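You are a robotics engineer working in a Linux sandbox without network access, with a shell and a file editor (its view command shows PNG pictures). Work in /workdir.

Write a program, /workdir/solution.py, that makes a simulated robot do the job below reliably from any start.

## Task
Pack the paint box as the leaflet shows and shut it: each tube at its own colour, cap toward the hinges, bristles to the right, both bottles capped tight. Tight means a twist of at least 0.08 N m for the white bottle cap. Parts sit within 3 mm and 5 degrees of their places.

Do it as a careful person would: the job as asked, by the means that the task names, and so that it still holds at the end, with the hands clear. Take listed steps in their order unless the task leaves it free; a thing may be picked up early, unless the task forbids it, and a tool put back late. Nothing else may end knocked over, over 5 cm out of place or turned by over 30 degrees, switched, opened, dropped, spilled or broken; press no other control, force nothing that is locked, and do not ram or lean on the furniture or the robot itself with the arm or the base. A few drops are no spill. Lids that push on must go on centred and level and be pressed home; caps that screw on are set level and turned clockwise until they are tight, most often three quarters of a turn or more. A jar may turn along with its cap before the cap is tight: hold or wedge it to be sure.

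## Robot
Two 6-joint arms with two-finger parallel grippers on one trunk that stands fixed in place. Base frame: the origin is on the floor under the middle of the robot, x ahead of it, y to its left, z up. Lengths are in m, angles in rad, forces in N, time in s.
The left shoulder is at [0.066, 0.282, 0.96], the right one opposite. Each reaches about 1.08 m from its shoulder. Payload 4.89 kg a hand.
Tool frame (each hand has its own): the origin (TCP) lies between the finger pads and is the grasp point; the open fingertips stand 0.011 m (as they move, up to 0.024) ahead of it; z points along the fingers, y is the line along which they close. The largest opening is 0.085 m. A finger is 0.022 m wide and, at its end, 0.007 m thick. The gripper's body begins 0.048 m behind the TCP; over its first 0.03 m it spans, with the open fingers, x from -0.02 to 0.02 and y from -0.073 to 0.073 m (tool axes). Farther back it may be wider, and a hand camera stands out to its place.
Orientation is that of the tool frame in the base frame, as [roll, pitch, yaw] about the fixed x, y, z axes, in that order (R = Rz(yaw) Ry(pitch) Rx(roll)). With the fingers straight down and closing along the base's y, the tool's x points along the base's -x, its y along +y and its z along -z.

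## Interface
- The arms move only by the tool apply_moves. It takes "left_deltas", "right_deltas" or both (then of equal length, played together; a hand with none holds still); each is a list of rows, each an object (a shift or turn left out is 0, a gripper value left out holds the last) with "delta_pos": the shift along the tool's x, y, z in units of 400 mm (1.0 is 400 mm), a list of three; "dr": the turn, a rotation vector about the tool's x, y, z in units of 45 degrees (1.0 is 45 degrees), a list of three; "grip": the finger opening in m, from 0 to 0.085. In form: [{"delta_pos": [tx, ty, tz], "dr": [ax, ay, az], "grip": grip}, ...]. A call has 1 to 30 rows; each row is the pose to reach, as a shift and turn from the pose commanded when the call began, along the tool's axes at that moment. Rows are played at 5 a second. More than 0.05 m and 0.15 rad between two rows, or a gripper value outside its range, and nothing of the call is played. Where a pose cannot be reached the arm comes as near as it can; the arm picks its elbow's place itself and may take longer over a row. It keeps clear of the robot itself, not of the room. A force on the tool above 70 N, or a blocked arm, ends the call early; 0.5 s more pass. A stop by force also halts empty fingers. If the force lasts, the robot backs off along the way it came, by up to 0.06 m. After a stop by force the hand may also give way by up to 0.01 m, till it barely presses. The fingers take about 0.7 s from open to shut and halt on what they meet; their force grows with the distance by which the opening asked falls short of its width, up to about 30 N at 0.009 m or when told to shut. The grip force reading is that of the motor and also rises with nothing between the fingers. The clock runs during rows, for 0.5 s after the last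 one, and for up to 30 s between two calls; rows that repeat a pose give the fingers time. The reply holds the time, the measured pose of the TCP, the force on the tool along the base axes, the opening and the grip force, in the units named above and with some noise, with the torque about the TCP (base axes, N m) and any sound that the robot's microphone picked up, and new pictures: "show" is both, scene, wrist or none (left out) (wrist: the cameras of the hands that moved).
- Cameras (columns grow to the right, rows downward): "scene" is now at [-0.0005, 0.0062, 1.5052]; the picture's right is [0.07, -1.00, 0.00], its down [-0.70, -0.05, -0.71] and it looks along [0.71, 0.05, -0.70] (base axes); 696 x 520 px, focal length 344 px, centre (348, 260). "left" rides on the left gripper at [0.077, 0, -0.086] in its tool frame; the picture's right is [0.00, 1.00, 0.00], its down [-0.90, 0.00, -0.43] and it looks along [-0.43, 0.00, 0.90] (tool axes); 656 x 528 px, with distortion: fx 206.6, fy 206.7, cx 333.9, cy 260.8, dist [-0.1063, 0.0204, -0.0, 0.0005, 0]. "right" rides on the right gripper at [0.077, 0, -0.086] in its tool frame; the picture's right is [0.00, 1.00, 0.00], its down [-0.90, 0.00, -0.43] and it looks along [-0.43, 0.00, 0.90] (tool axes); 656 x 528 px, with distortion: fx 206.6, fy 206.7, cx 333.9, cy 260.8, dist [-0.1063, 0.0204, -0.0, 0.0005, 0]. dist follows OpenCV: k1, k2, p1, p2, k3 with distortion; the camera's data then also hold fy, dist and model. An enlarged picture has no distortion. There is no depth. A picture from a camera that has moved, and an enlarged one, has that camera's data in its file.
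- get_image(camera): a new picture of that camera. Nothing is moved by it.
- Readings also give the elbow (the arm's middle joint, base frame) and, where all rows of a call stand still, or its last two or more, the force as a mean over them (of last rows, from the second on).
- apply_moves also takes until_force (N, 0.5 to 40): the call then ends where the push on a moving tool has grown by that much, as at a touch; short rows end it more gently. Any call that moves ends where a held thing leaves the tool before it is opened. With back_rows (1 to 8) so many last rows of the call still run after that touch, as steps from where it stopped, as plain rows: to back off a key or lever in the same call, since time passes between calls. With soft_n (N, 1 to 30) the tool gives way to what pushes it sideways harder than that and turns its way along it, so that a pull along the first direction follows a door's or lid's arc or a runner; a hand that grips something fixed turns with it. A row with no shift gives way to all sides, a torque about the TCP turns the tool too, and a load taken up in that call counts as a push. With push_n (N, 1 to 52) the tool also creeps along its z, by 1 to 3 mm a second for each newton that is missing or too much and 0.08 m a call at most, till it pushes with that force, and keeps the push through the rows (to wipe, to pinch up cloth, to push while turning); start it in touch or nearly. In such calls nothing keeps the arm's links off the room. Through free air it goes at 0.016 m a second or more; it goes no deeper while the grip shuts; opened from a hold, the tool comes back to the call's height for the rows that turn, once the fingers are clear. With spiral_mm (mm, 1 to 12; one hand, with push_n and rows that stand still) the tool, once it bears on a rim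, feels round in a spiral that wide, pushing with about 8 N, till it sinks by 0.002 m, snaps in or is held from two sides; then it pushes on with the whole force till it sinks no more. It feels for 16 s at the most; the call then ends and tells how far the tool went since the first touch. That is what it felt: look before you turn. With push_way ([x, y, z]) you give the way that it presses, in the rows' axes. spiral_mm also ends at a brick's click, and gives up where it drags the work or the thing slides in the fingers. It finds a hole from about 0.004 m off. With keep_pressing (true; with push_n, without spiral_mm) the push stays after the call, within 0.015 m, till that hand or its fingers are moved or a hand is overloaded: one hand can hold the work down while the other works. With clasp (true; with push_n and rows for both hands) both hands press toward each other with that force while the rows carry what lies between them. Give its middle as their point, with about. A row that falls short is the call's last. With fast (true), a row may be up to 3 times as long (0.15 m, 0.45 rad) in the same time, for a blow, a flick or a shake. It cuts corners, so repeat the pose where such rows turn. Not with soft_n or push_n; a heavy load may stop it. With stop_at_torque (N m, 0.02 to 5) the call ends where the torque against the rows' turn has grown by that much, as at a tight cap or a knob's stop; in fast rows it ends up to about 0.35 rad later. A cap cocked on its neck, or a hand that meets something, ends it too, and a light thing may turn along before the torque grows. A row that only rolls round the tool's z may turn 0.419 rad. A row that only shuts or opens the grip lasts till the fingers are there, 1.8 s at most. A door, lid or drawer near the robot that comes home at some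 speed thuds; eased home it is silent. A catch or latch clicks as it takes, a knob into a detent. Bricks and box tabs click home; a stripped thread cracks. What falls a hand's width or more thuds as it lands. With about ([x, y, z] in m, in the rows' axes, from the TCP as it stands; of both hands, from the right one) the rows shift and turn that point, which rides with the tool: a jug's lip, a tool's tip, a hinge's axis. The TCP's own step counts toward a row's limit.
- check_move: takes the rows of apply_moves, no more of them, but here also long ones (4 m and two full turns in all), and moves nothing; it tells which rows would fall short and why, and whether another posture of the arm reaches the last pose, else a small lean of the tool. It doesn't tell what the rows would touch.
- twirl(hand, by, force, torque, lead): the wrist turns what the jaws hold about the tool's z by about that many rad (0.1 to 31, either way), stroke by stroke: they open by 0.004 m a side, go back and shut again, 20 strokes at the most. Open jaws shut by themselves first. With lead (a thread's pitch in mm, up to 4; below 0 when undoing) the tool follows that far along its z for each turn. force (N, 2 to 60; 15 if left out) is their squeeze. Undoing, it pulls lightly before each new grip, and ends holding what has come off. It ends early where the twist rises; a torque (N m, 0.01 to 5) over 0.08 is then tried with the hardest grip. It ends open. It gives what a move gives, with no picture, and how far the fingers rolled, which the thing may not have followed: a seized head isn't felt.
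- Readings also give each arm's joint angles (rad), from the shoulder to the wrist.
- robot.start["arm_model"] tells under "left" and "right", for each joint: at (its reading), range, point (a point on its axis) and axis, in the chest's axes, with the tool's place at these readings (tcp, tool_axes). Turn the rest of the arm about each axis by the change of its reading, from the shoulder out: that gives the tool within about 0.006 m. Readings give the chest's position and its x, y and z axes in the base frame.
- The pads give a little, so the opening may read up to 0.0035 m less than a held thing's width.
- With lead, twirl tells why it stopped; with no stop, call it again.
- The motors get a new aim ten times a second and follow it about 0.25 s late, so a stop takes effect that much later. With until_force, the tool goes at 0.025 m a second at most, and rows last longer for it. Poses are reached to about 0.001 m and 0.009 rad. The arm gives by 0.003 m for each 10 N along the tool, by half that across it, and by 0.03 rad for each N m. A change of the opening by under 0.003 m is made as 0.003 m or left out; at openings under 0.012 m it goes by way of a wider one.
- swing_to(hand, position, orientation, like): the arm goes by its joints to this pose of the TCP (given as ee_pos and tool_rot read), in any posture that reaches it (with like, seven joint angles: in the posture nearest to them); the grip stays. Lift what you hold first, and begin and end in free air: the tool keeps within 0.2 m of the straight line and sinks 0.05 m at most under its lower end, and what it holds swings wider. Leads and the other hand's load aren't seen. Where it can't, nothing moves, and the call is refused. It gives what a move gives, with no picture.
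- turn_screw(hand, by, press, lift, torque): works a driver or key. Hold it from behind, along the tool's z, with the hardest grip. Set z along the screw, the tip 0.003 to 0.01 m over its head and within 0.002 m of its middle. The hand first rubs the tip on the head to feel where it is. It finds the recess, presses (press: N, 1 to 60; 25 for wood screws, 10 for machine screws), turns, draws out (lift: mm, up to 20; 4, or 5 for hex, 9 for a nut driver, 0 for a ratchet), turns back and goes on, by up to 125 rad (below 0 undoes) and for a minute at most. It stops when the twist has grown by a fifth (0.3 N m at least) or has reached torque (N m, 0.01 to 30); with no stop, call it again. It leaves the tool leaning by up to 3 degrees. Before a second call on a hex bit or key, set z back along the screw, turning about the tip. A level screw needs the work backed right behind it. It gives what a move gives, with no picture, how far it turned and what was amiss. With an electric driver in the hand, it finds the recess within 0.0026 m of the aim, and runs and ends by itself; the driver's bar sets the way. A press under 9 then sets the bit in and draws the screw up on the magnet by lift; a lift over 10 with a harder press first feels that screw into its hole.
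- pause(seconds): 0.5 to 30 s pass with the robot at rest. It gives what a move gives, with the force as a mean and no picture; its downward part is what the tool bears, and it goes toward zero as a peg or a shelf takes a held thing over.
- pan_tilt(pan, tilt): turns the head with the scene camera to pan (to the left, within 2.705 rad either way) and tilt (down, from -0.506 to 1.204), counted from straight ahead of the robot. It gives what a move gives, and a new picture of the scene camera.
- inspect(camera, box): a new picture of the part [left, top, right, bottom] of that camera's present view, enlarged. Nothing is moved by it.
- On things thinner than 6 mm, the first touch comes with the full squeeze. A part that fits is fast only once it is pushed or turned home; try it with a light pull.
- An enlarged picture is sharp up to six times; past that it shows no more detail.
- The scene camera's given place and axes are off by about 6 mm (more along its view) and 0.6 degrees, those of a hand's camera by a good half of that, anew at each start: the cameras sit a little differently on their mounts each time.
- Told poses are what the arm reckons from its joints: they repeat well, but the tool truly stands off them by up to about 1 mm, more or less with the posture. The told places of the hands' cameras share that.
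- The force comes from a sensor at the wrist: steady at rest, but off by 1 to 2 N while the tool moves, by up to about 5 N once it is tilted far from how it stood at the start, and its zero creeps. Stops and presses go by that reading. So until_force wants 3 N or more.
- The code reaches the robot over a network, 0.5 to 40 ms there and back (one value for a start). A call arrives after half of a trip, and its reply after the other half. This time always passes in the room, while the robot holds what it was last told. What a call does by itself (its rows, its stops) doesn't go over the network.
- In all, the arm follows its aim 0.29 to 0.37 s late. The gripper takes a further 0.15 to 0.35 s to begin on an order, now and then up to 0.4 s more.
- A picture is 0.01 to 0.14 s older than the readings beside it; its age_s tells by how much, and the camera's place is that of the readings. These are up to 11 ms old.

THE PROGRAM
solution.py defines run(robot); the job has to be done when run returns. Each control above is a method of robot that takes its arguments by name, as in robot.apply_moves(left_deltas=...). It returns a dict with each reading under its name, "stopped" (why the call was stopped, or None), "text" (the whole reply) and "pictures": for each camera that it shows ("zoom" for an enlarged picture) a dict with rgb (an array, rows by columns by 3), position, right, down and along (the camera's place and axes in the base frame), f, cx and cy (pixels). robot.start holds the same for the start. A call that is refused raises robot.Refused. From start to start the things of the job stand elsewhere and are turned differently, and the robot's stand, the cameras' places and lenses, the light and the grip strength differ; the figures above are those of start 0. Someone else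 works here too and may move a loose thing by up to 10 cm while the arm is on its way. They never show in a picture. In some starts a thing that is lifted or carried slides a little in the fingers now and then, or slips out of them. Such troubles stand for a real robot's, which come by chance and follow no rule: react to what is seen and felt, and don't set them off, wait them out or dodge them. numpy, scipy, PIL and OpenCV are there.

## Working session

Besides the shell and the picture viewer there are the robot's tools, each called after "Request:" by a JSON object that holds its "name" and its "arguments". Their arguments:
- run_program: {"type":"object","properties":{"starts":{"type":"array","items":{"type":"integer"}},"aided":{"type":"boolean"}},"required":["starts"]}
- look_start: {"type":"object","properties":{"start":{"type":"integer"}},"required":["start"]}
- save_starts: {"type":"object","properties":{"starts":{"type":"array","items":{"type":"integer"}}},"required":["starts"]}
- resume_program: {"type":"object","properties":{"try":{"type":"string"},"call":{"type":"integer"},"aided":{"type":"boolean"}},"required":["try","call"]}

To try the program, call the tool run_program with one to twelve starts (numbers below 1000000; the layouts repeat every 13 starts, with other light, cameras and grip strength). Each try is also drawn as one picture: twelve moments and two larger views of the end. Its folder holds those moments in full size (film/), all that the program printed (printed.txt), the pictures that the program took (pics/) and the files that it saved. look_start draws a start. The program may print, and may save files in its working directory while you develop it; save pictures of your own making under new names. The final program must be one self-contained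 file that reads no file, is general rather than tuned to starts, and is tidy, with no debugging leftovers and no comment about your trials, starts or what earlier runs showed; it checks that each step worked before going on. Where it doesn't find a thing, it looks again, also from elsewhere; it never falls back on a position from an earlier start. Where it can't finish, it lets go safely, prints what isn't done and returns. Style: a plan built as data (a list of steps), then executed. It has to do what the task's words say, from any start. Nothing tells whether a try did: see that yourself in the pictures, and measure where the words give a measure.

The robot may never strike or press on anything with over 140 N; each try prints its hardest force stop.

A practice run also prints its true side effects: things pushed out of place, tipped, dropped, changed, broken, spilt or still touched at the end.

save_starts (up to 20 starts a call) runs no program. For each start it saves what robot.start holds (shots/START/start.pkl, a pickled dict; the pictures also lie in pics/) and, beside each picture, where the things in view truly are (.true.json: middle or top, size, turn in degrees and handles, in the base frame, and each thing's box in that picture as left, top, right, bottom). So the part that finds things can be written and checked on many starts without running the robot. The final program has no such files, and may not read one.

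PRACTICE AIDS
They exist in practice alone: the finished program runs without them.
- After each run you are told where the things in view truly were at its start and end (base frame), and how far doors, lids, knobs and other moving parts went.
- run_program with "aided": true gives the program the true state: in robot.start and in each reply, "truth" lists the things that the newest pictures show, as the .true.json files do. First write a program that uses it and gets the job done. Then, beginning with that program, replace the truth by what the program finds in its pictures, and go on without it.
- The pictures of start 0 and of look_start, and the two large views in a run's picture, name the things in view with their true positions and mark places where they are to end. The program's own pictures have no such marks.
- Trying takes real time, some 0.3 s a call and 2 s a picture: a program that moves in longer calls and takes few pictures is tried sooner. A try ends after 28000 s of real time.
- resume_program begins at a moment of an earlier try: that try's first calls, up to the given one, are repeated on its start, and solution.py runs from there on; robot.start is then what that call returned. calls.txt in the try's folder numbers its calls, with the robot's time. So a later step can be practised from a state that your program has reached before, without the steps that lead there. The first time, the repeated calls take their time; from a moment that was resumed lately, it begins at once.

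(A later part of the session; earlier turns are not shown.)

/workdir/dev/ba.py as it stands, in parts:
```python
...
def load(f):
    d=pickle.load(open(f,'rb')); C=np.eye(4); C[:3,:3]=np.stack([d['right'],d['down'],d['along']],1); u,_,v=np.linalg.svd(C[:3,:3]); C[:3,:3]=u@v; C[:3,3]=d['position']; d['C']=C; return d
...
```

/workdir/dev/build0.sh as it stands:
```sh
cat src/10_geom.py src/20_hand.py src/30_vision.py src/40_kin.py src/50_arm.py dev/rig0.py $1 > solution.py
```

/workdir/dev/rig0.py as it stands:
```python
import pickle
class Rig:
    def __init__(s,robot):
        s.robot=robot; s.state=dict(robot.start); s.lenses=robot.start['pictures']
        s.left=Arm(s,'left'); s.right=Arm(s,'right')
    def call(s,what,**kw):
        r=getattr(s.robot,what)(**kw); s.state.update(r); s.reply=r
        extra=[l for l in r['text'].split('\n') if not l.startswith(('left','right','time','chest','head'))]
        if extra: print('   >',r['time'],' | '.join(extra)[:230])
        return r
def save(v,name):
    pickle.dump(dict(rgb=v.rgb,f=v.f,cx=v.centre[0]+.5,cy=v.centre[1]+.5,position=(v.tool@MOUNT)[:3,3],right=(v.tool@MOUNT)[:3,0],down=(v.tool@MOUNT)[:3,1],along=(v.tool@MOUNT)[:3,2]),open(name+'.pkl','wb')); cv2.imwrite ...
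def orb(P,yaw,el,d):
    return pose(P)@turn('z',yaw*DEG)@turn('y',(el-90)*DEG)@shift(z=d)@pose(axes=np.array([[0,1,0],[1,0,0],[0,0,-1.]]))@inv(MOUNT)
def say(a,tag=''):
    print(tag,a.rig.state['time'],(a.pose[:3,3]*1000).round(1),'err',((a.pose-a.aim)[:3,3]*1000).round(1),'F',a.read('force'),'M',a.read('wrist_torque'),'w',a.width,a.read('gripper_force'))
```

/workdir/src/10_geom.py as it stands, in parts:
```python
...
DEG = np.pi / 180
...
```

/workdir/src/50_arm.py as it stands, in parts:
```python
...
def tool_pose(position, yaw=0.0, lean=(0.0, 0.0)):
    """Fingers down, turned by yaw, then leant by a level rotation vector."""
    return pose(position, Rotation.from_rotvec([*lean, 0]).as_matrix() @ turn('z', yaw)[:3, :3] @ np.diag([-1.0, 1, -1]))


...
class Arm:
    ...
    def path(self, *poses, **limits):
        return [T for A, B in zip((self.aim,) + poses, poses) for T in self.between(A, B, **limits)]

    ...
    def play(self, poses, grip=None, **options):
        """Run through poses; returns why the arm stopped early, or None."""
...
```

```bash
cd /workdir; cat dev/meas.py dev/pfit.py dev/t4.py dev/t5.py dev/t6.py dev/mont.py; cat dev/e1.py; ls shots/2 shots/2/pics; cat shots/2/pics/*scene*.true.json | head -c 5000
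```

```text
import pickle,glob,sys
exec(open('src/10_geom.py').read()); exec(open('src/30_vision.py').read())
def loadv(f,screens=()):
    d=pickle.load(open(f,'rb')); R=Rotation.from_matrix(np.stack([d['right'],d['down'],d['along']],1)).as_matrix()
    v=View(d,pose(d['position'],R),screens); v.told=v.camera.copy(); v.name=f; return v
MOUNT=pose((0.077,0,-0.086),Rotation.from_matrix(np.stack([[0,1,0],[-0.9026,0,-0.4305],[-0.4305,0,0.9026]],1)).as_matrix())
FING=Shape([block((-13,13),(s*40,s*60),(-40,13),'k') for s in (-1,1)])
def draw(v,items,name=None,sc=1):
    im=cv2.resize(v.rgb[...,::-1],None,fx=sc,fy=sc,interpolation=cv2.INTER_CUBIC).copy()
    for shape,T in items:
        for p in outline(v,shape,T)[1]: cv2.circle(im,tuple(np.round((p+0.5)*sc-0.5).astype(int)),0 if sc==1 else 1,(0,255,0),-1)
    if name: cv2.imwrite(name,im)
    return im
def joint(V,shape,T,reaches=(3,2,1.2,0.8,0.6),free=True,x=None):
    x=np.zeros(13+6*len(V)) if x is None else x
    cam=lambda x,i:V[i].told@nudge(x[6:12])@nudge(x[13+6*i:19+6*i])
    sig=np.r_[[1e-2,1e-2,1e-5,1e-5,1e-5,.1],[3e-3]*3,[6e-3]*3,1e-5,([3e-4]*3+[1e-3]*3)*len(V)]
    if not free: sig[13:]=1e-6
    for r in reaches:
        for i,v in enumerate(V): v.camera=cam(x,i); v.screens=[(FING,v.camera@inv(MOUNT))]
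        M=[match(v,shape,T@nudge(x[:6]),r*MM) for v in V]
        for it in range(3):
            def res(x,only=None):
                return [np.sum((v.project(apply(T@nudge(x[:6]),shape.points[m[0]]),cam(x,i))-m[1])*m[2],1) for i,(v,m) in enumerate(zip(V,M))]
            r0=np.concatenate(res(x)); w=np.concatenate([m[3] for m in M])/(1+(r0/(r*1.0))**2)**2*0.3
            J=np.stack([(np.concatenate(res(x+np.eye(len(x))[k]*1e-6))-r0)/1e-6 for k in range(len(x))],1)
            x=x-np.linalg.solve(J.T@(J*w[:,None])+np.diag(sig**-2.),J.T@(r0*w)+x/sig**2)
    for i,v in enumerate(V): v.camera=cam(x,i)
    print('obj',(x[:3]*1000).round(2),np.degrees(x[3:6]).round(2),'eye',(x[6:9]*1000).round(2),np.degrees(x[9:12]).round(3),'med',np.median(abs(r0)).round(2))
    return x,T@nudge(x[:6])
def edge_report(V,shape,T,reach=1.2,sel=None,thr=0.25):
    rows={}
    for k,v in enumerate(V):
        idx,tp,n,w=match(v,shape,T,reach*MM,most=5000); P=shape.points[idx]
        r=np.sum((tp-v.project(apply(T,P)))*n,1)
        J=np.stack([np.sum((v.project(apply(T,P+e*MM))-v.project(apply(T,P)))*n,1) for e in np.eye(3)],1)
        for i in range(len(idx)):
            t=shape.tangents[idx[i]]; ax=np.argmax(abs(t))
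            if abs(t[ax])<0.999 or w[i]<0.3: continue
            key=(shape.owner[idx[i]],ax,tuple(np.delete((P[i]*1000).round(1),ax))); rows.setdefault(key,[]).append(np.r_[np.delete(J[i],ax),r[i],k])
    for key in sorted(rows):
        if sel is not None and key[0] not in sel: continue
        A=np.array(rows[key]); B=np.array([np.median(A[A[:,3]==k],0) for k in set(A[:,3]) if (A[:,3]==k).sum()>=2])
        if len(B)<3: continue
        s=np.zeros(2)
        for it in range(8):
            w=1/(1+((B[:,:2]@s-B[:,2])/(0.7 if it else 9))**2); H=B[:,:2].T@(B[:,:2]*w[:,None])+np.eye(2)*0.3; s=np.linalg.solve(H,B[:,:2].T@(B[:,2]*w))
        nm=np.delete(np.array(list('xyz')),key[1]); sd=np.sqrt(np.diag(np.linalg.inv(H)))*0.6
        if abs(s).max()>thr: print(key[0],' '.join('%s %.1f%+.1f(%.1f)'%(nm[j],key[2][j],s[j],sd[j]) for j in range(2)),'n',len(B),end=' | ')
    print()
exec(open('dev/meas.py').read()); exec(open('src/25_shapes.py').read())
from scipy.spatial import cKDTree
eye=pickle.load(open('tmp/eye.pkl','rb')); R='runs/008_start2/'
def pfit(name,h,build,p,T,sig6=(3e-3,3e-3,1e-3,2e-3,2e-3,.05),reaches=(2.5,2,1.5,1,0.7,0.5,0.4),files=None,camsig=3e-4,psig=3,scr=True):
    V=[loadv(f) for f in (files or sorted(glob.glob(R+name+'[0-9].pkl')))]; keys=list(p); n=len(keys)
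    x=np.zeros(6+n+3*len(V)); sig=np.r_[sig6,[psig*MM]*n,[camsig]*3*len(V)]
    mk=lambda x:build(**{k:p[k]+x[6+i]/MM for i,k in enumerate(keys)})
    cam=lambda x,i:shift(*x[6+n+3*i:9+n+3*i])@V[i].told@nudge(eye[h])
    for r in reaches:
        S=mk(x); D=[]
        for i in range(n):
            S2=mk(x+np.eye(len(x))[6+i]*1e-5); d,j=cKDTree(S2.points).query(S.points); D.append(np.where((d<1e-4)[:,None],(S2.points[j]-S.points)/1e-5,0))
        D=np.array(D).reshape(n,len(S.points),3); x0=x.copy()
        for i,v in enumerate(V): v.camera=cam(x,i); v.screens=[(FING,v.camera@inv(MOUNT))] if scr else []
        M=[match(v,S,T@nudge(x[:6]),r*MM) for v in V]
        def res(x):
            P=S.points+np.einsum('k,kij->ij',(x-x0)[6:6+n],D)
            return np.concatenate([np.sum((v.project(apply(T@nudge(x[:6]),P[m[0]]),cam(x,i))-m[1])*m[2],1)/v.f*0.16/MM for i,(v,m) in enumerate(zip(V,M))])
        for it in range(4):
            r0=res(x); w=np.concatenate([m[3] for m in M])/(1+(r0/(r*0.5))**2)**2*4
            J=np.stack([(res(x+np.eye(len(x))[k]*1e-6)-r0)/1e-6 for k in range(len(x))],1)
            x=x-np.linalg.solve(J.T@(J*w[:,None])+np.diag(sig**-2.),J.T@(r0*w)+x/sig**2)
    T=T@nudge(x[:6]); S=mk(x)
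    for i,v in enumerate(V): v.camera=cam(x,i)
    print(name,(T[:3,3]*1000).round(1),Rotation.from_matrix(T[:3,:3]).as_euler('xyz',degrees=True).round(1),{k:round(float(p[k]+x[6+i]/MM),1) for i,k in enumerate(keys)},'med %.2f'%np.median(abs(r0)))
    return [draw(v,[(S,T)])[::-1,::-1] for v in V]
def mont(ims,cols,sc,out='tmp/a.png'):
    ims=[cv2.resize(i,(int(656*sc),int(528*sc)),interpolation=cv2.INTER_AREA) for i in ims]
    while len(ims)%cols: ims.append(ims[0]*0)
    cv2.imwrite(out,np.vstack([np.hstack(ims[i:i+cols]) for i in range(0,len(ims),cols)]))
exec(open('dev/pfit.py').read())
def tube(w,t,yc,l0,l1,ys,r,yn,rn,rc,rc2,y0=-43.5,y1=43.5):
    sec=lambda y:(y,w+(r-w)*(y-yc)/(ys-yc),t+(r-t)*(y-yc)/(ys-yc))
    return Shape([block((-w,w),(y0,yc),(-.6,.6),'tin'),lathe(1,'c',sec(yc),sec(l0)),lathe(1,'label',sec(l0),sec(l1)),lathe(1,'c',sec(l1),sec(ys)),lathe(1,'tin',(ys,r),(yn,rn)),lathe(1,'black',(yn,rc),(y1,rc2))],1.5*MM)
#A=('tube','l',tube,dict(w=14.5,t=0.8,yc=-40.5,l0=-22,l1=-9,ys=29,r=10,yn=33,rn=6,rc=6.3,rc2=6.0,y0=-43.5,y1=43.5),pose((0.746,0.286,0.758))@turn('z',-85*DEG)@turn('x',8*DEG),sig6=(1e-3,3e-4,1e-3,.03,.01,.03))
def bottle(a,zs,b,zt,rn,zb,rt,rd,lw,l0,l1,top):
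    sq=lambda h,z:[(i*h,j*h,z) for i in (-1,1) for j in (-1,1)]
    S=[Solid(sq(a-1,-25)+sq(a,-24)+sq(a,zs)+sq(b,zt),'amber'),lathe(2,'amber',(zt,rn),(zb,rn),(top,rt)),lathe(2,'white',(top-1,rd),(top+.05,rd)),
       block((-lw,lw),(-a-.05,a+.05),(l0,l1),'label'),block((-a-.05,a+.05),(-lw,lw),(l0,l1),'label')]
    return Shape(S,1.5*MM)
Bo=pfit('bot','r',bottle,dict(a=16,zs=8,b=11.5,zt=13,rn=7.5,zb=23,rt=6.3,rd=5.5,lw=12,l0=-12,l1=4,top=25),pose((0.914,-0.187,0.777))@turn('z',-156*DEG))
def cap(r,h,b): return Shape([lathe(2,'white',(0,r),(h-b,r),(h,r-b))],1.5*MM)
C=pfit('cap','r',cap,dict(r=11,h=11,b=0.8),pose((0.870,-0.314,0.752)),sig6=(3e-3,3e-3,3e-4,2e-3,2e-3,1e-3))
def dip(r,ri,h,fl): return Shape(wall(2,'steel',r,ri,(-15,h))+[lathe(2,'steel',(-15,r-.5),(fl,r-.5))],1.5*MM)
D=pfit('dip','r',dip,dict(r=16,ri=14.5,h=15,fl=-13),pose((0.817,-0.415,0.767)),sig6=(3e-3,3e-3,3e-4,2e-3,2e-3,1e-3))
def div(a,b,c,e): return Shape([bevelled((a,b,c),e,'beech')]+[block((s*2.5,s*11),(-20,20),(-15,-5),'grey') for s in (-1,1)])
Dv=pfit('div','r',div,dict(a=2,b=39.5,c=15,e=.8),pose((0.905,-0.385,0.767))@turn('z',-90*DEG))
def brush(x0,r0,x1,r,x2,x3,w,t,x4,w2,t2):
    return Shape([lathe(0,'black',(x0,r0),(x1,r),(x2,r)),lathe(0,'steel',(x2,r),(x3,w,t)),lathe(0,'bristle',(x3,w,t),(x4,w2,t2))],1.5*MM)
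Br=pfit('bru','r',brush,dict(x0=-72.5,r0=2,x1=-55,r=4.5,x2=14,x3=56,w=5.5,t=2,x4=72.5,w2=5.5,t2=1.5),pose((0.695,-0.295,0.7685))@turn('z',-90*DEG),sig6=(3e-4,2e-3,1e-3,2e-3,.02,.02))
def bar(a,b,c,e): return Shape([bevelled((a,b,c),e,'beech')])
Ba=pfit('bar','l',bar,dict(a=151,b=6,c=7,e=1),pose((0.677,0.01,0.759))@turn('z',-90*DEG),sig6=(3e-4,2e-3,5e-4,2e-3,2e-3,2e-3),files=[R+'bar0.pkl',R+'bar1.pkl',R+'bar2.pkl','runs/005_start2/b0y.pkl','runs/005_start2/b1y.pkl','runs/005_start2/b5y.pkl'])
mont([Bo[0],Bo[1],C[0],D[0],D[1],Dv[0]],3,0.8)
exec(open('dev/pfit.py').read())
T0=pose((0.825,0.0107,0.752))@turn('z',-90*DEG)
def lid(hy,hz,ang,d,t,tw,ty,tz0,tz1):
    H=shift(0,hy*MM,hz*MM)@turn('x',-ang*DEG)@shift(0,-hy*MM,-hz*MM)
    S=[block((-160,160),(-102,102),(38+d-t,38+d),'w')]+[block((-160,160),(s*94,s*102),(38.3,38+d),'w') for s in (-1,1)]+[block((s*152,s*160),(-102,102),(38.3,38+d),'w') for s in (-1,1)]
    S.append(block((-tw,tw),(ty,-102),(tz0,tz1),'brass'))
    return Shape([Solid(apply(H,s.corners)/MM,s.colour) for s in S])
A=pfit('lid','l',lid,dict(hy=104,hz=38,ang=100,d=34,t=6,tw=18,ty=-118,tz0=44,tz1=47),T0,sig6=(1e-4,)*6,reaches=(10,10,8,8,6,6,4,4,3,2,1.5,1,0.7),psig=8)
v=loadv(R+'fr50.pkl')
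mont(A+[cv2.imread(R+f)[::-1,::-1] for f in ('fr85.png','fl50.png','fr12.png')],3,0.9)
exec(open('dev/pfit.py').read())
def tip_ahead(width): return np.sqrt(0.05715 ** 2 - (width / 2 - 0.0049) ** 2) - 0.0326
ims=[]
for h in 'lr':
  for w in (50,30,12):
    def fing(hw,th,dz,L,cx,cz,x,sk):
        tip=tip_ahead(w/1000)*1000+dz
        face=[(s*a,z) for s in (-1,1) for a,z in ((x,tip-L),(x,tip-cz),(x-cx,tip))]
        return Shape([Solid([(a,s*y,z) for a,z in face for y in ys],c) for s in (-1,1) for ys,c in (((hw,hw+sk),'rubber'),((hw+sk,hw+th),'pad'))]+[block((-7.5,7.5),(s*(hw+th),s*(hw+13.5)),(tip-45,tip-4),'k') for s in (-1,1)],1*MM)
    v=loadv(R+f'f{h}{w}.pkl'); T=v.told@inv(MOUNT)
    ims+=pfit('f%s%d'%(h,w),h,fing,dict(hw=w/2,th=7,dz=0,L=37.5,cx=2,cz=3,x=11,sk=1),T,sig6=(1e-5,3e-4,1e-5,1e-5,1e-5,1e-5),files=[R+f'f{h}{w}.pkl'],camsig=1e-5,scr=False,reaches=(1.5,1,.7,.5,.4),psig=1)
    print('  tool',T[:3,3].round(4))
mont([i[100:400,100:556] for i in ims],3,0.8)
import sys,cv2,numpy as np
# mont.py out cols scale [rot] files...
out,cols,sc=sys.argv[1],int(sys.argv[2]),float(sys.argv[3]); fs=sys.argv[4:]
rot=fs[0]=='rot'
if rot: fs=fs[1:]
ims=[]
for f in fs:
    im=cv2.imread(f)
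    if rot: im=im[::-1,::-1].copy()
    im=cv2.resize(im,None,fx=sc,fy=sc,interpolation=cv2.INTER_AREA if sc<1 else cv2.INTER_CUBIC)
    cv2.putText(im,'/'.join(f.split('/')[-2:])[-28:],(3,14),0,0.45,(0,255,255),1); ims.append(im)
H=max(i.shape[0] for i in ims); W=max(i.shape[1] for i in ims)
ims=[cv2.copyMakeBorder(i,0,H-i.shape[0],0,W-i.shape[1],0) for i in ims]
while len(ims)%cols: ims.append(ims[0]*0)
cv2.imwrite(out,np.vstack([np.hstack(ims[i:i+cols]) for i in range(0,len(ims),cols)]))
def orbit(a,name,P,size,views):
    for k,(yaw,el,d) in enumerate(views):
        T=orb(P,yaw,el,d); U=a.aim.copy(); U[2,3]=max(U[2,3],0.87); U2=T.copy(); U2[2,3]=max(U2[2,3],0.87)
        if not a.reaches(T): print('skip',name,k); continue
        r=a.play(a.path(U,U2,T,step=0.12,swing=0.4)+[T]*4,fast=True)
        if r: print(name,k,r)
        save(a.look([P],size/2.4),'%s%d'%(name,k))
def run(robot):
    x=Rig(robot); L,R=x.left,x.right
    t={a['name']+str(i if 'bottle' in a['name'] or 'brush' in a['name'] else ''):a['centre'] for i,a in enumerate(robot.start['truth'])}
    R.play(R.path(tool_pose([0.62,-0.4,1.05])))
    if abs(t['walnut paint box'][1]-0.01)<0.002 and t['box dipper'][0]<0.85:
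        orbit(L,'tube',[0.746,0.286,0.76],0.11,[(60,45,0.16),(0,70,0.16),(-45,40,0.16),(-90,25,0.18),(-90,65,0.16),(-140,50,0.17)])
        orbit(L,'lbox',[0.80,0.06,0.77],0.3,[(-80,55,0.19),(0,65,0.19),(60,60,0.19)])
        orbit(L,'lid',[0.92,0.1,0.89],0.36,[(0,20,0.3),(-45,30,0.3),(-80,20,0.3)])
        orbit(L,'bar',[0.677,0.14,0.76],0.08,[(-90,30,0.16),(-45,60,0.16),(0,40,0.16)])
        L.play(L.path(tool_pose([0.76,0.55,0.85])))
        for w in (0.085,0.05,0.03,0.012):
            L.settle(w,4); save(L.look(apply(L.pose,[[0,0.05,0.01],[0,-0.05,0.01]])),'fl%d'%(w*1000))
        L.play(L.path(tool_pose([0.6,0.45,1.0])))
        orbit(R,'rbox',[0.80,-0.06,0.77],0.3,[(-60,60,0.19),(0,65,0.19),(80,55,0.19)])
        orbit(R,'bot',[0.914,-0.187,0.78],0.08,[(80,25,0.17),(40,50,0.16),(0,20,0.17)])
        orbit(R,'cap',[0.870,-0.314,0.758],0.05,[(0,35,0.16),(0,65,0.16),(70,50,0.16)])
        orbit(R,'dip',[0.817,-0.415,0.767],0.06,[(70,30,0.16),(0,70,0.16),(-70,50,0.16)])
        orbit(R,'div',[0.905,-0.385,0.767],0.10,[(-70,35,0.16),(0,60,0.16),(70,40,0.16)])
        orbit(R,'bru',[0.695,-0.295,0.768],0.17,[(70,40,0.18),(0,25,0.17),(0,70,0.17),(-70,50,0.18)])
        R.play(R.path(tool_pose([0.70,-0.55,0.85])))
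        for w in (0.085,0.05,0.03,0.012):
            R.settle(w,4); save(R.look(apply(R.pose,[[0,0.05,0.01],[0,-0.05,0.01]])),'fr%d'%(w*1000))
    else:
        # reversed box: can it be turned?
        c=np.array(t['walnut paint box']); yaw=[a['yaw'] for a in robot.start['truth'] if 'walnut' in a['name']][0]*DEG
        B=pose([c[0],c[1],0.752])@turn('z',yaw)
        G=B@tool_pose([0.156,-0.04,0.038+0.008],-90*DEG)
        print(L.reaches(G),L.linkage.solve(G))
        L.play(L.path(tool_pose([0.7,0.35,1.1]),shift(z=0.28)@G,shift(z=0.05)@G),grip=0.03); say(L)
        save(L.look([c],0.2),'top')
        L.play(L.path(G,step=0.01),until_force=8); L.settle(0.0,3); say(L,'grip')
        for k in range(1,5):
            L.play([pose(c)@turn('z',(k*10-j)*DEG)@pose(-c)@G for j in (7.5,5,2.5,0)]); say(L,'turn')
            print([(a['centre'],a['yaw']) for a in robot.inspect(camera='scene',box=[250,150,450,330])['truth'] if 'walnut' in a['name']])
        L.settle(0.03,3); L.play(L.path(shift(z=0.1)@L.aim))
shots/2:
pics
start.pkl

shots/2/pics:
000_left.json
000_left.png
000_left.true.json
000_right.json
000_right.png
000_right.true.json
000_scene.json
000_scene.png
000_scene.true.json
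{"time_s": 0.0, "things": [{"name": "walnut paint box", "centre": [0.825, 0.01, 0.771], "size": [0.32, 0.204, 0.038], "yaw": -90.0, "tilt": 0, "foot_top_z": [0.752, 0.79], "box": [287, 293, 393, 347]}, {"name": "small white paint tube", "centre": [0.886, 0.347, 0.758], "size": [0.029, 0.087, 0.02], "yaw": -85.0, "tilt": 8, "foot_top_z": [0.742, 0.774], "box": [237, 300, 247, 321]}, {"name": "small yellow paint tube", "centre": [0.746, 0.286, 0.758], "size": [0.029, 0.087, 0.02], "yaw": -85.0, "tilt": 8, "foot_top_z": [0.742, 0.774], "box": [245, 328, 256, 353]}, {"name": "small ochre paint tube", "centre": [0.886, 0.225, 0.758], "size": [0.029, 0.087, 0.02], "yaw": -90.0, "tilt": 8, "foot_top_z": [0.742, 0.774], "box": [273, 300, 283, 320]}, {"name": "small orange paint tube", "centre": [0.746, 0.408, 0.758], "size": [0.029, 0.087, 0.02], "yaw": -95.0, "tilt": 8, "foot_top_z": [0.742, 0.774], "box": [202, 329, 219, 353]}, {"name": "small crimson paint tube", "centre": [0.886, 0.286, 0.758], "size": [0.029, 0.087, 0.02], "yaw": -95.0, "tilt": 8, "foot_top_z": [0.742, 0.774], "box": [253, 300, 266, 321]}, {"name": "small violet paint tube", "centre": [0.746, 0.225, 0.758], "size": [0.029, 0.087, 0.02], "yaw": -95.0, "tilt": 8, "foot_top_z": [0.742, 0.774], "box": [263, 328, 277, 352]}, {"name": "small blue paint tube", "centre": [0.746, 0.347, 0.758], "size": [0.029, 0.087, 0.02], "yaw": -90.0, "tilt": 8, "foot_top_z": [0.742, 0.774], "box": [224, 328, 238, 353]}, {"name": "small umber paint tube", "centre": [0.886, 0.408, 0.758], "size": [0.029, 0.087, 0.02], "yaw": -90.0, "tilt": 8, "foot_top_z": [0.742, 0.774], "box": [218, 301, 231, 321]}, {"name": "tube keeper bar", "centre": [0.677, 0.01, 0.759], "size": [0.302, 0.012, 0.014], "yaw": -90.0, "tilt": 0, "foot_top_z": [0.752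, 0.766], "box": [289, 352, 392, 360]}, {"name": "box divider", "centre": [0.905, -0.385, 0.767], "size": [0.004, 0.079, 0.03], "yaw": -90.0, "tilt": 0, "foot_top_z": [0.752, 0.782], "box": [449, 292, 457, 313]}, {"name": "box dipper", "centre": [0.817, -0.415, 0.767], "size": [0.032, 0.032, 0.03], "yaw": 92.0, "tilt": 0, "foot_top_z": [0.752, 0.782], "box": [463, 313, 475, 326]}, {"name": "square medium bottle", "centre": [0.914, -0.187, 0.777], "size": [0.032, 0.032, 0.05], "yaw": -156.0, "tilt": 0, "foot_top_z": [0.752, 0.802], "box": [390, 292, 403, 308]}, {"name": "square medium bottle", "centre": [1.005, -0.312, 0.765], "size": [0.032, 0.032, 0.05], "yaw": 5.0, "tilt": 0, "foot_top_z": [0.74, 0.79], "box": [420, 279, 432, 293]}, {"name": "short black brush", "centre": [0.695, -0.295, 0.768], "size": [0.145, 0.011, 0.009], "yaw": -90.0, "tilt": 0, "foot_top_z": [0.764, 0.773], "box": [418, 346, 467, 349]}, {"name": "short black brush", "centre": [0.735, -0.295, 0.768], "size": [0.145, 0.011, 0.009], "yaw": -90.0, "tilt": 0, "foot_top_z": [0.764, 0.773], "box": [416, 336, 463, 340]}]}
```

View /workdir/start0/pics/000_scene.png

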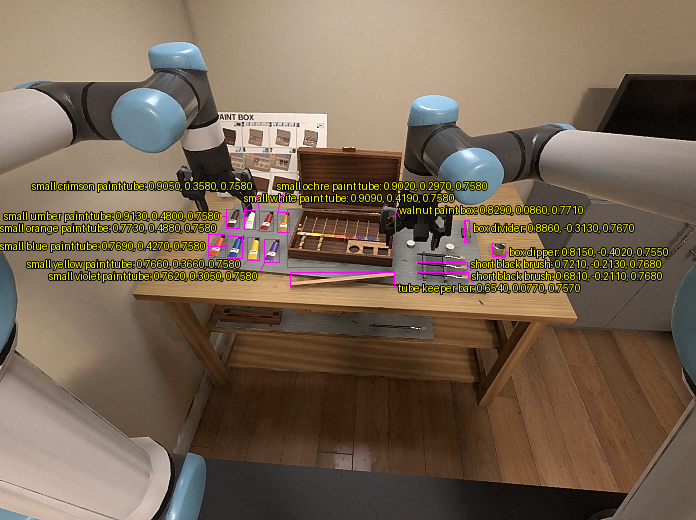

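```bash
cd /workdir; ls runs/005_start2 runs/008_start2 runs/003_start1 runs/002_start1 runs/004_start2 tmp pics | head -300
```

```text
pics:

runs/002_start1:
pics

runs/003_start1:
calls.txt
film
film.png
pics
printed.txt
solution.py

runs/004_start2:
box.pkl
box.png
box90.pkl
box90.png
boxz.pkl
boxz.png
calls.txt
film
film.png
leaf.pkl
leaf.png
leafz.pkl
leafz.png
pics
printed.txt
sc.pkl
sc.png
solution.py

runs/005_start2:
b0.pkl
b0.png
b0y.pkl
b0y.png
b0z.pkl
b0z.png
b1.pkl
b1.png
b1y.pkl
b1y.png
b1z.pkl
b1z.png
b2.pkl
b2.png
b2y.pkl
b2y.png
b2z.pkl
b2z.png
b3.pkl
b3.png
b3y.pkl
b3y.png
b3z.pkl
b3z.png
b4.pkl
b4.png
b4y.pkl
b4y.png
b4z.pkl
b4z.png
b5.pkl
b5.png
b5y.pkl
b5y.png
b5z.pkl
b5z.png
calls.txt
film
film.png
leaf.pkl
leaf.png
leaf2.pkl
leaf2.png
leafq0.pkl
leafq0.png
leafq1.pkl
leafq1.png
leafq2.pkl
leafq2.png
leafq3.pkl
leafq3.png
leafz.pkl
leafz.png
pics
printed.txt
r0.pkl
r0.png
r0y.pkl
r0y.png
r0z.pkl
r0z.png
r1.pkl
r1.png
r1y.pkl
r1y.png
r1z.pkl
r1z.png
r2.pkl
r2.png
r2y.pkl
r2y.png
r2z.pkl
r2z.png
r3.pkl
r3.png
r3y.pkl
r3y.png
r3z.pkl
r3z.png
r4.pkl
r4.png
r4y.pkl
r4y.png
r4z.pkl
r4z.png
solution.py

runs/008_start2:
bar0.pkl
bar0.png
bar1.pkl
bar1.png
bar2.pkl
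bar2.png
bot0.pkl
bot0.png
bot1.pkl
bot1.png
bot2.pkl
bot2.png
bru0.pkl
bru0.png
bru1.pkl
bru1.png
bru2.pkl
bru2.png
bru3.pkl
bru3.png
calls.txt
cap0.pkl
cap0.png
cap1.pkl
cap1.png
cap2.pkl
cap2.png
dip0.pkl
dip0.png
dip1.pkl
dip1.png
dip2.pkl
dip2.png
div0.pkl
div0.png
div1.pkl
div1.png
div2.pkl
div2.png
film
film.png
fl12.pkl
fl12.png
fl30.pkl
fl30.png
fl50.pkl
fl50.png
fl85.pkl
fl85.png
fr12.pkl
fr12.png
fr30.pkl
fr30.png
fr50.pkl
fr50.png
fr85.pkl
fr85.png
lbox0.pkl
lbox0.png
lbox1.pkl
lbox1.png
lbox2.pkl
lbox2.png
lid0.pkl
lid0.png
lid1.pkl
lid1.png
lid2.pkl
lid2.png
pics
printed.txt
rbox0.pkl
rbox0.png
rbox1.pkl
rbox1.png
rbox2.pkl
rbox2.png
solution.py
tube0.pkl
tube0.png
tube1.pkl
tube1.png
tube2.pkl
tube2.png
tube3.pkl
tube3.png
tube4.pkl
tube4.png
tube5.pkl
tube5.png

tmp:
a.png
all0.png
all1.png
b.png
eye.pkl
```

```bash
cd /workdir; python dev/mont.py tmp/a.png 2 1.2 runs/005_start2/leafq0.png runs/005_start2/leafq1.png runs/005_start2/leafq2.png runs/005_start2/leafq3.png; python dev/mont.py tmp/b.png 3 0.8 rot runs/008_start2/lbox1.png runs/008_start2/rbox1.png runs/008_start2/lid0.png runs/008_start2/tube1.png runs/008_start2/bot1.png runs/008_start2/cap0.png runs/008_start2/dip1.png runs/008_start2/div1.png runs/008_start2/bru2.png
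```

```text
(no output)
```

View /workdir/tmp/a.png

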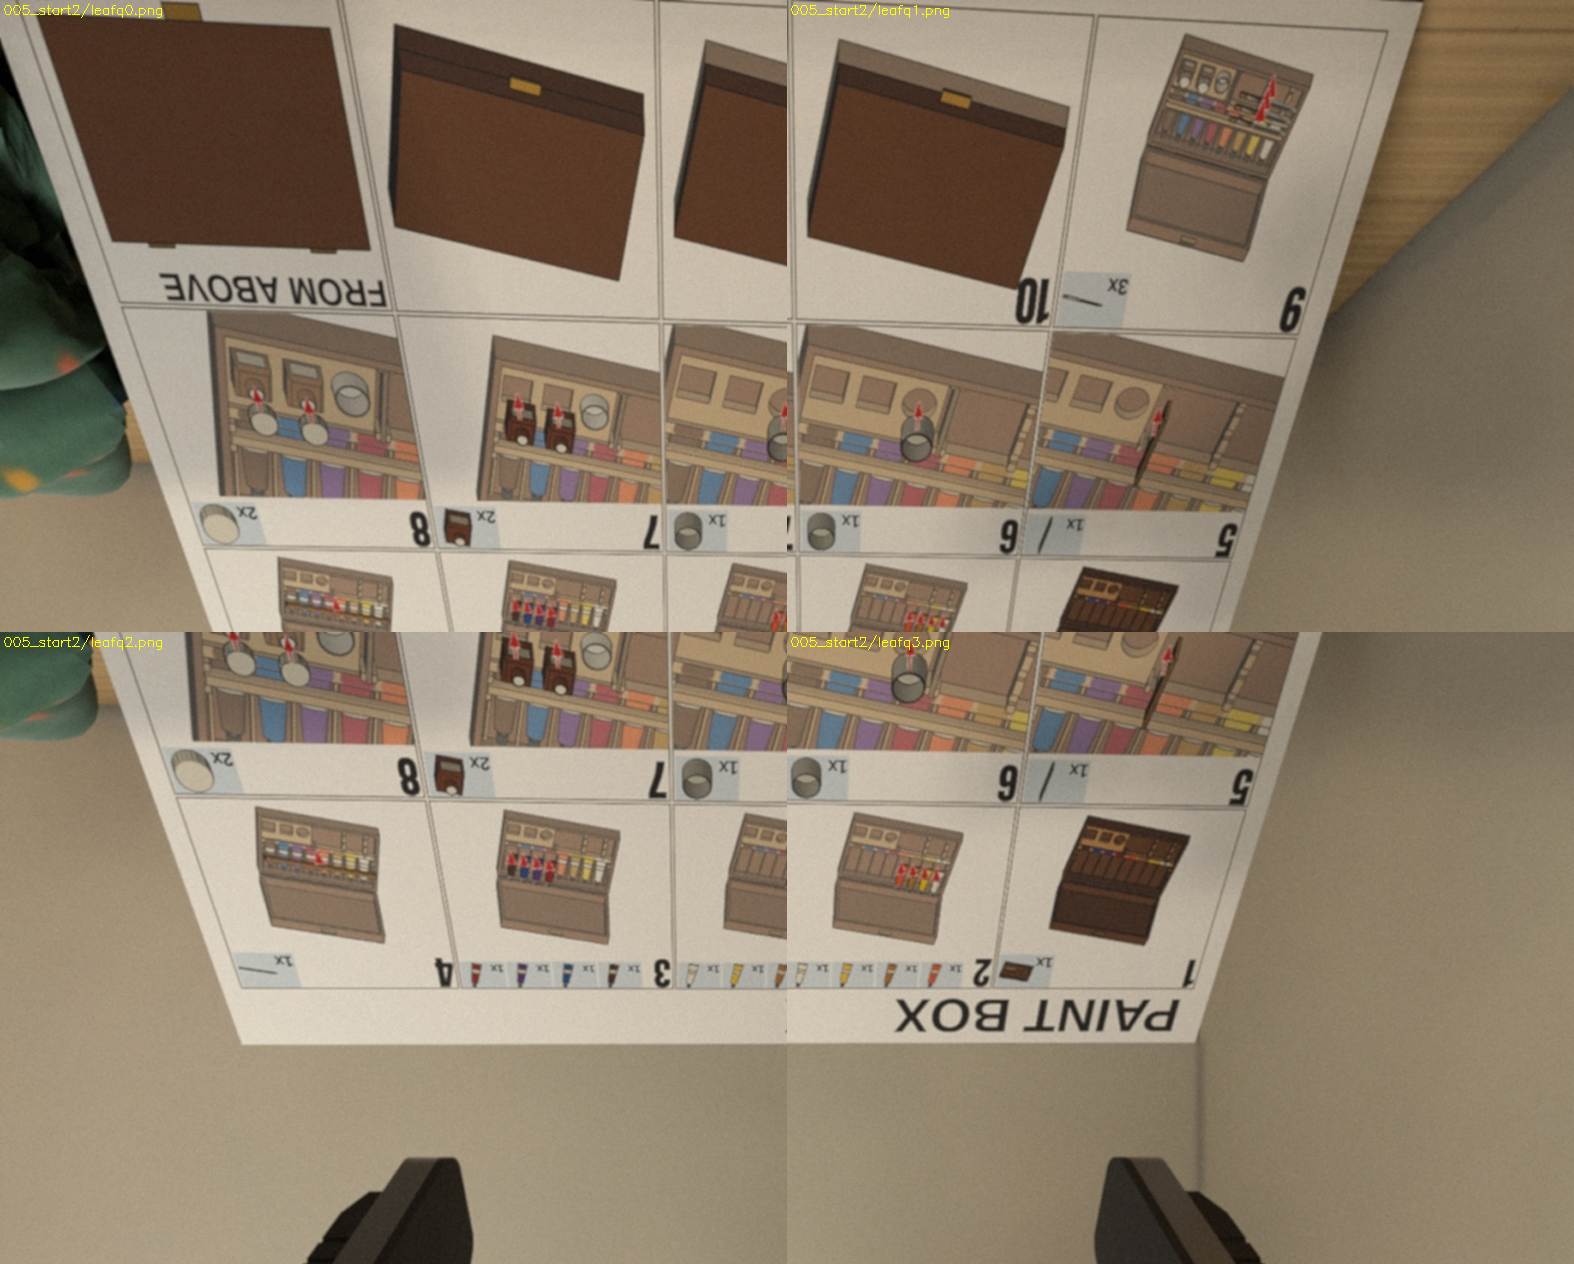

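View /workdir/tmp/b.png

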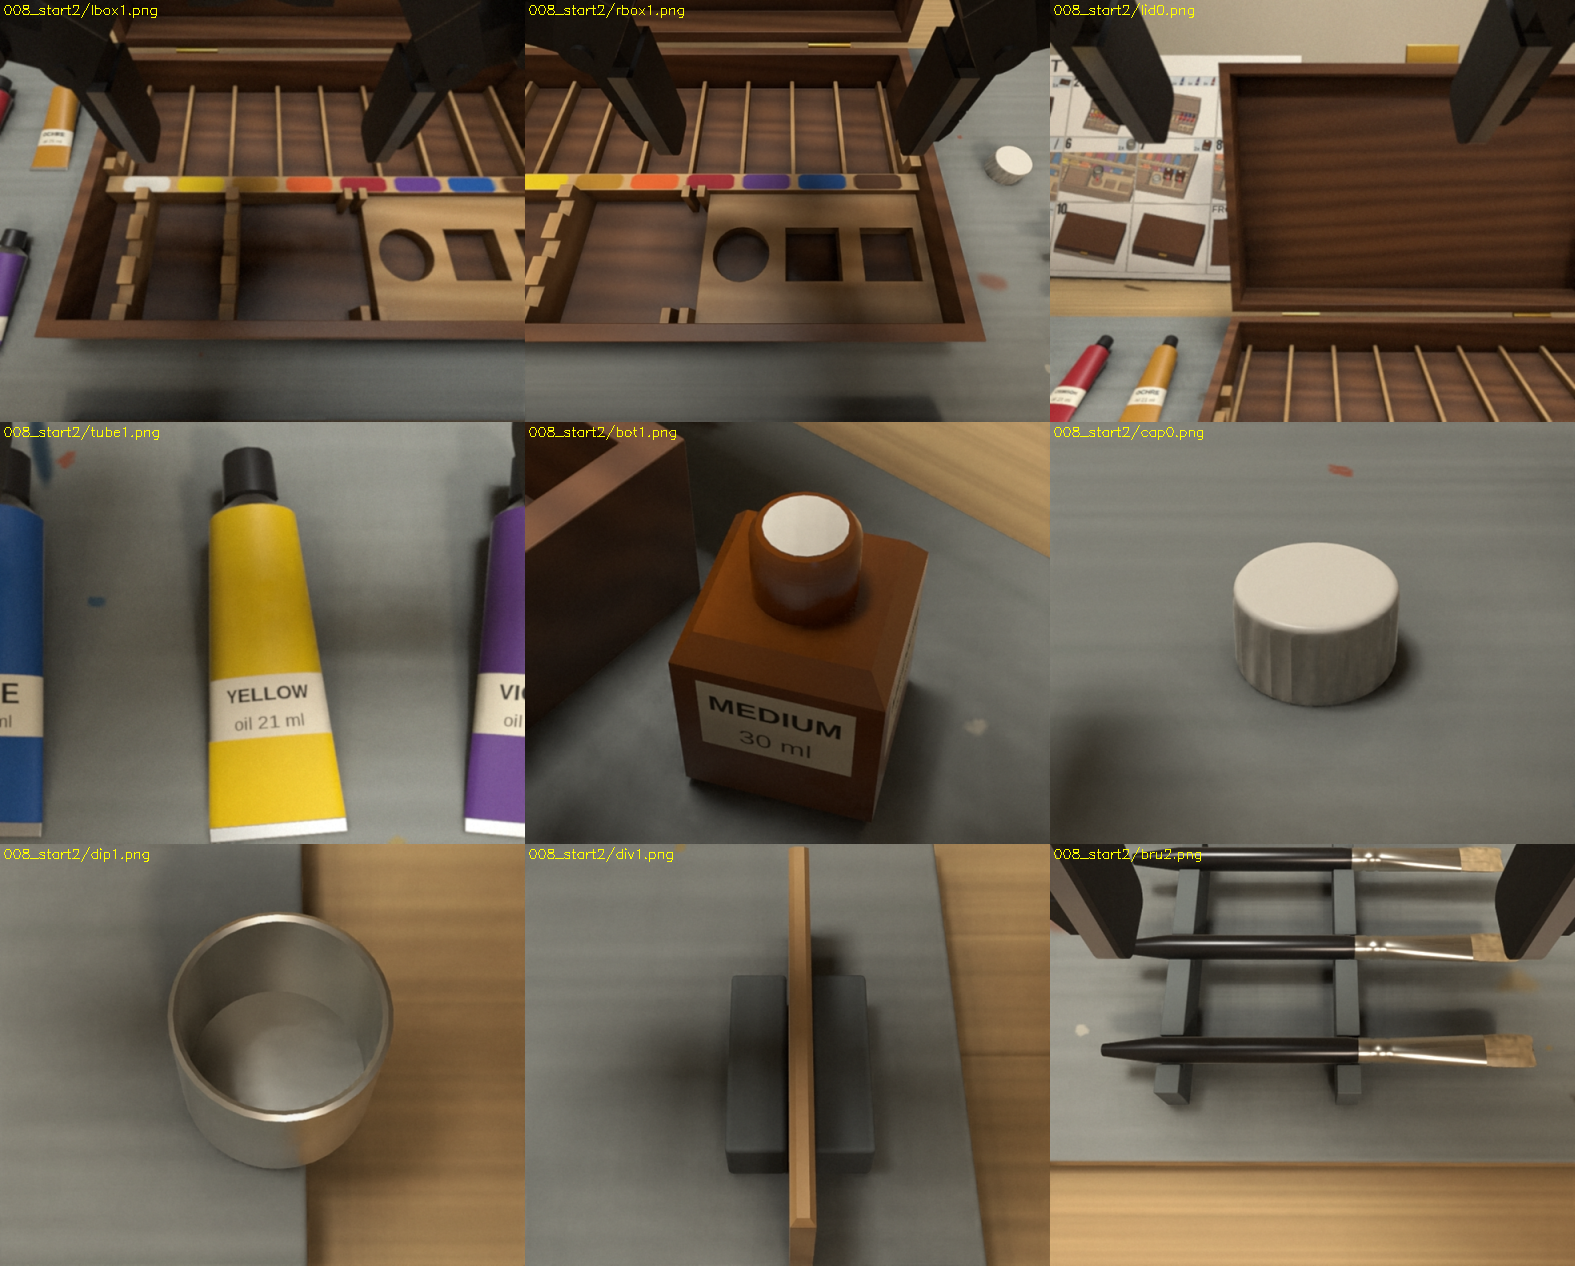

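```bash
cd /workdir; cat > dev/e2.py <<'EOF'
def shot(a,name,box):
    p=a.rig.robot.inspect(camera=a.name,box=box); z=p['pictures']['zoom']
    d={k:z[k] for k in ('rgb','f','cx','cy','position','right','down','along')}; d['width']=a.width; d['truth']=p.get('truth')
    pickle.dump(d,open(name+'.pkl','wb'))
def go(a,T): a.play(a.path(T,step=0.12,swing=0.4)+[T]*3,fast=True)
def run(robot):
    x=Rig(robot); L,R=x.left,x.right
    B=[150,10,518,306]
    go(L,tool_pose([0.82,0.33,1.06])); go(R,tool_pose([0.78,-0.12,1.06]))
    shot(L,'s0l',B); shot(L,'pl',[214,230,454,424]); shot(R,'s2r',B)
    go(R,tool_pose([0.76,-0.06,1.06],60*DEG)); shot(R,'yr',[150,70,518,366])
    go(R,tool_pose([0.82,-0.38,1.06])); go(L,tool_pose([0.78,0.10,1.06]))
    shot(L,'s1l',B); shot(R,'s3r',B); shot(R,'pr',[214,230,454,424])
    go(L,tool_pose([0.76,0.06,1.06],-60*DEG)); shot(L,'yl',[150,70,518,366])
EOF
sh dev/build0.sh dev/e2.py; python - <<'EOF'
import json,numpy as np
for s in range(13):
    t=json.load(open(f'/workdir/shots/{s}/pics/000_scene.true.json'))['things']
    for f in ('left','right'):
        for a in json.load(open(f'/workdir/shots/{s}/pics/000_{f}.true.json'))['things']:
            if not any(a['centre']==b['centre'] for b in t): t.append(a)
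    d={a['name'].split()[1]:a for a in t}
    p,q=np.array(d['violet']['centre'][:2]),np.array(d['divider']['centre'][:2])
    yaw=np.arctan2(*(q-p)[::-1])-np.arctan2(159,610); R=np.array([[np.cos(yaw),-np.sin(yaw)],[np.sin(yaw),np.cos(yaw)]]); o=p-R@[-.215,-.079]
    out=[]
    for a in t:
        n=a['name'].split(); n=n[1] if n[0] in('small','box') else n[-1]; P=(R.T@(np.array(a['centre'][:2])-o)*1000).round().astype(int)
        nom=dict(white=(-337,61),yellow=(-276,-79),ochre=(-215,61),orange=(-398,-79),crimson=(-276,61),violet=(-215,-79),blue=(-337,-79),umber=(-398,61),divider=(395,80),bar=(0,-148),box=(0,0)).get(n)
        if n=='brush' and abs(P[0]-305)<4: continue
        if nom and np.hypot(*(P-nom))<4: continue
        out.append(f"{n}({P[0]},{P[1]},z{a['centre'][2]*1000:.0f},y{(a['yaw']-np.degrees(yaw)+180)%360-180:.0f},t{a['tilt']})")
    print(s,o.round(3),round(np.degrees(yaw),1),len(t),*out)
EOF
```

```text
0 [0.829 0.086] -93.3 16 bar(19,-174,z757,y11,t16) dipper(488,14,z755,y-145,t0) bottle(215,105,z777,y0,t0) bottle(284,146,z777,y-40,t0)
1 [0.822 0.012] -91.3 16 umber(-450,77,z746,y-164,t8) bar(-85,-161,z759,y-2,t0) dipper(481,125,z755,y144,t0) bottle(229,85,z777,y-30,t0) bottle(334,96,z777,y-75,t0)
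2 [0.825 0.01 ] -90.0 16 dipper(425,-8,z767,y-178,t0) bottle(197,89,z777,y-66,t0) bottle(322,180,z765,y95,t0)
3 [0.812 0.015] -88.3 16 dipper(271,-208,z756,y-1,t90) bottle(216,106,z777,y0,t0) bottle(300,146,z777,y101,t0)
4 [0.828 0.117] -91.8 16 bar(19,-158,z759,y173,t0) dipper(355,-207,z755,y127,t0) bottle(215,105,z777,y-0,t0) bottle(294,105,z777,y109,t0)
5 [0.824 0.01 ] -89.9 16 dipper(325,69,z767,y-87,t0) bottle(215,105,z777,y-0,t0) bottle(357,187,z765,y-45,t0)
6 [ 0.825 -0.04 ] -90.0 16 dipper(302,-186,z755,y-92,t0) bottle(206,120,z777,y52,t0) bottle(354,132,z777,y136,t0)
7 [0.833 0.073] -90.5 16 bar(-120,-189,z746,y-177,t90) dipper(320,137,z767,y0,t0) bottle(215,106,z777,y-1,t0) bottle(302,81,z777,y-31,t0)
8 [0.83  0.112] -91.3 16 box(14,18,z771,y-176,t0) dipper(341,73,z767,y64,t0) bottle(204,205,z756,y26,t90) bottle(278,84,z777,y-111,t0)
9 [0.834 0.008] -91.1 16 bar(41,-173,z757,y-11,t17) dipper(448,-18,z760,y115,t28) bottle(214,105,z777,y0,t0) bottle(285,146,z777,y57,t0)
10 [ 0.795 -0.066] -94.6 16 dipper(320,75,z767,y2,t0) bottle(196,146,z777,y-35,t0) bottle(269,199,z756,y27,t90)
11 [0.833 0.025] -90.9 16 box(1,38,z771,y178,t0) dipper(340,109,z767,y-5,t0) bottle(223,80,z777,y15,t0) bottle(275,105,z777,y-0,t0)
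12 [0.83  0.014] -89.8 16 box(22,38,z771,y-179,t0) bar(16,-181,z756,y164,t11) dipper(342,-210,z755,y157,t0) bottle(216,105,z777,y-0,t0) bottle(319,117,z777,y142,t0)
```

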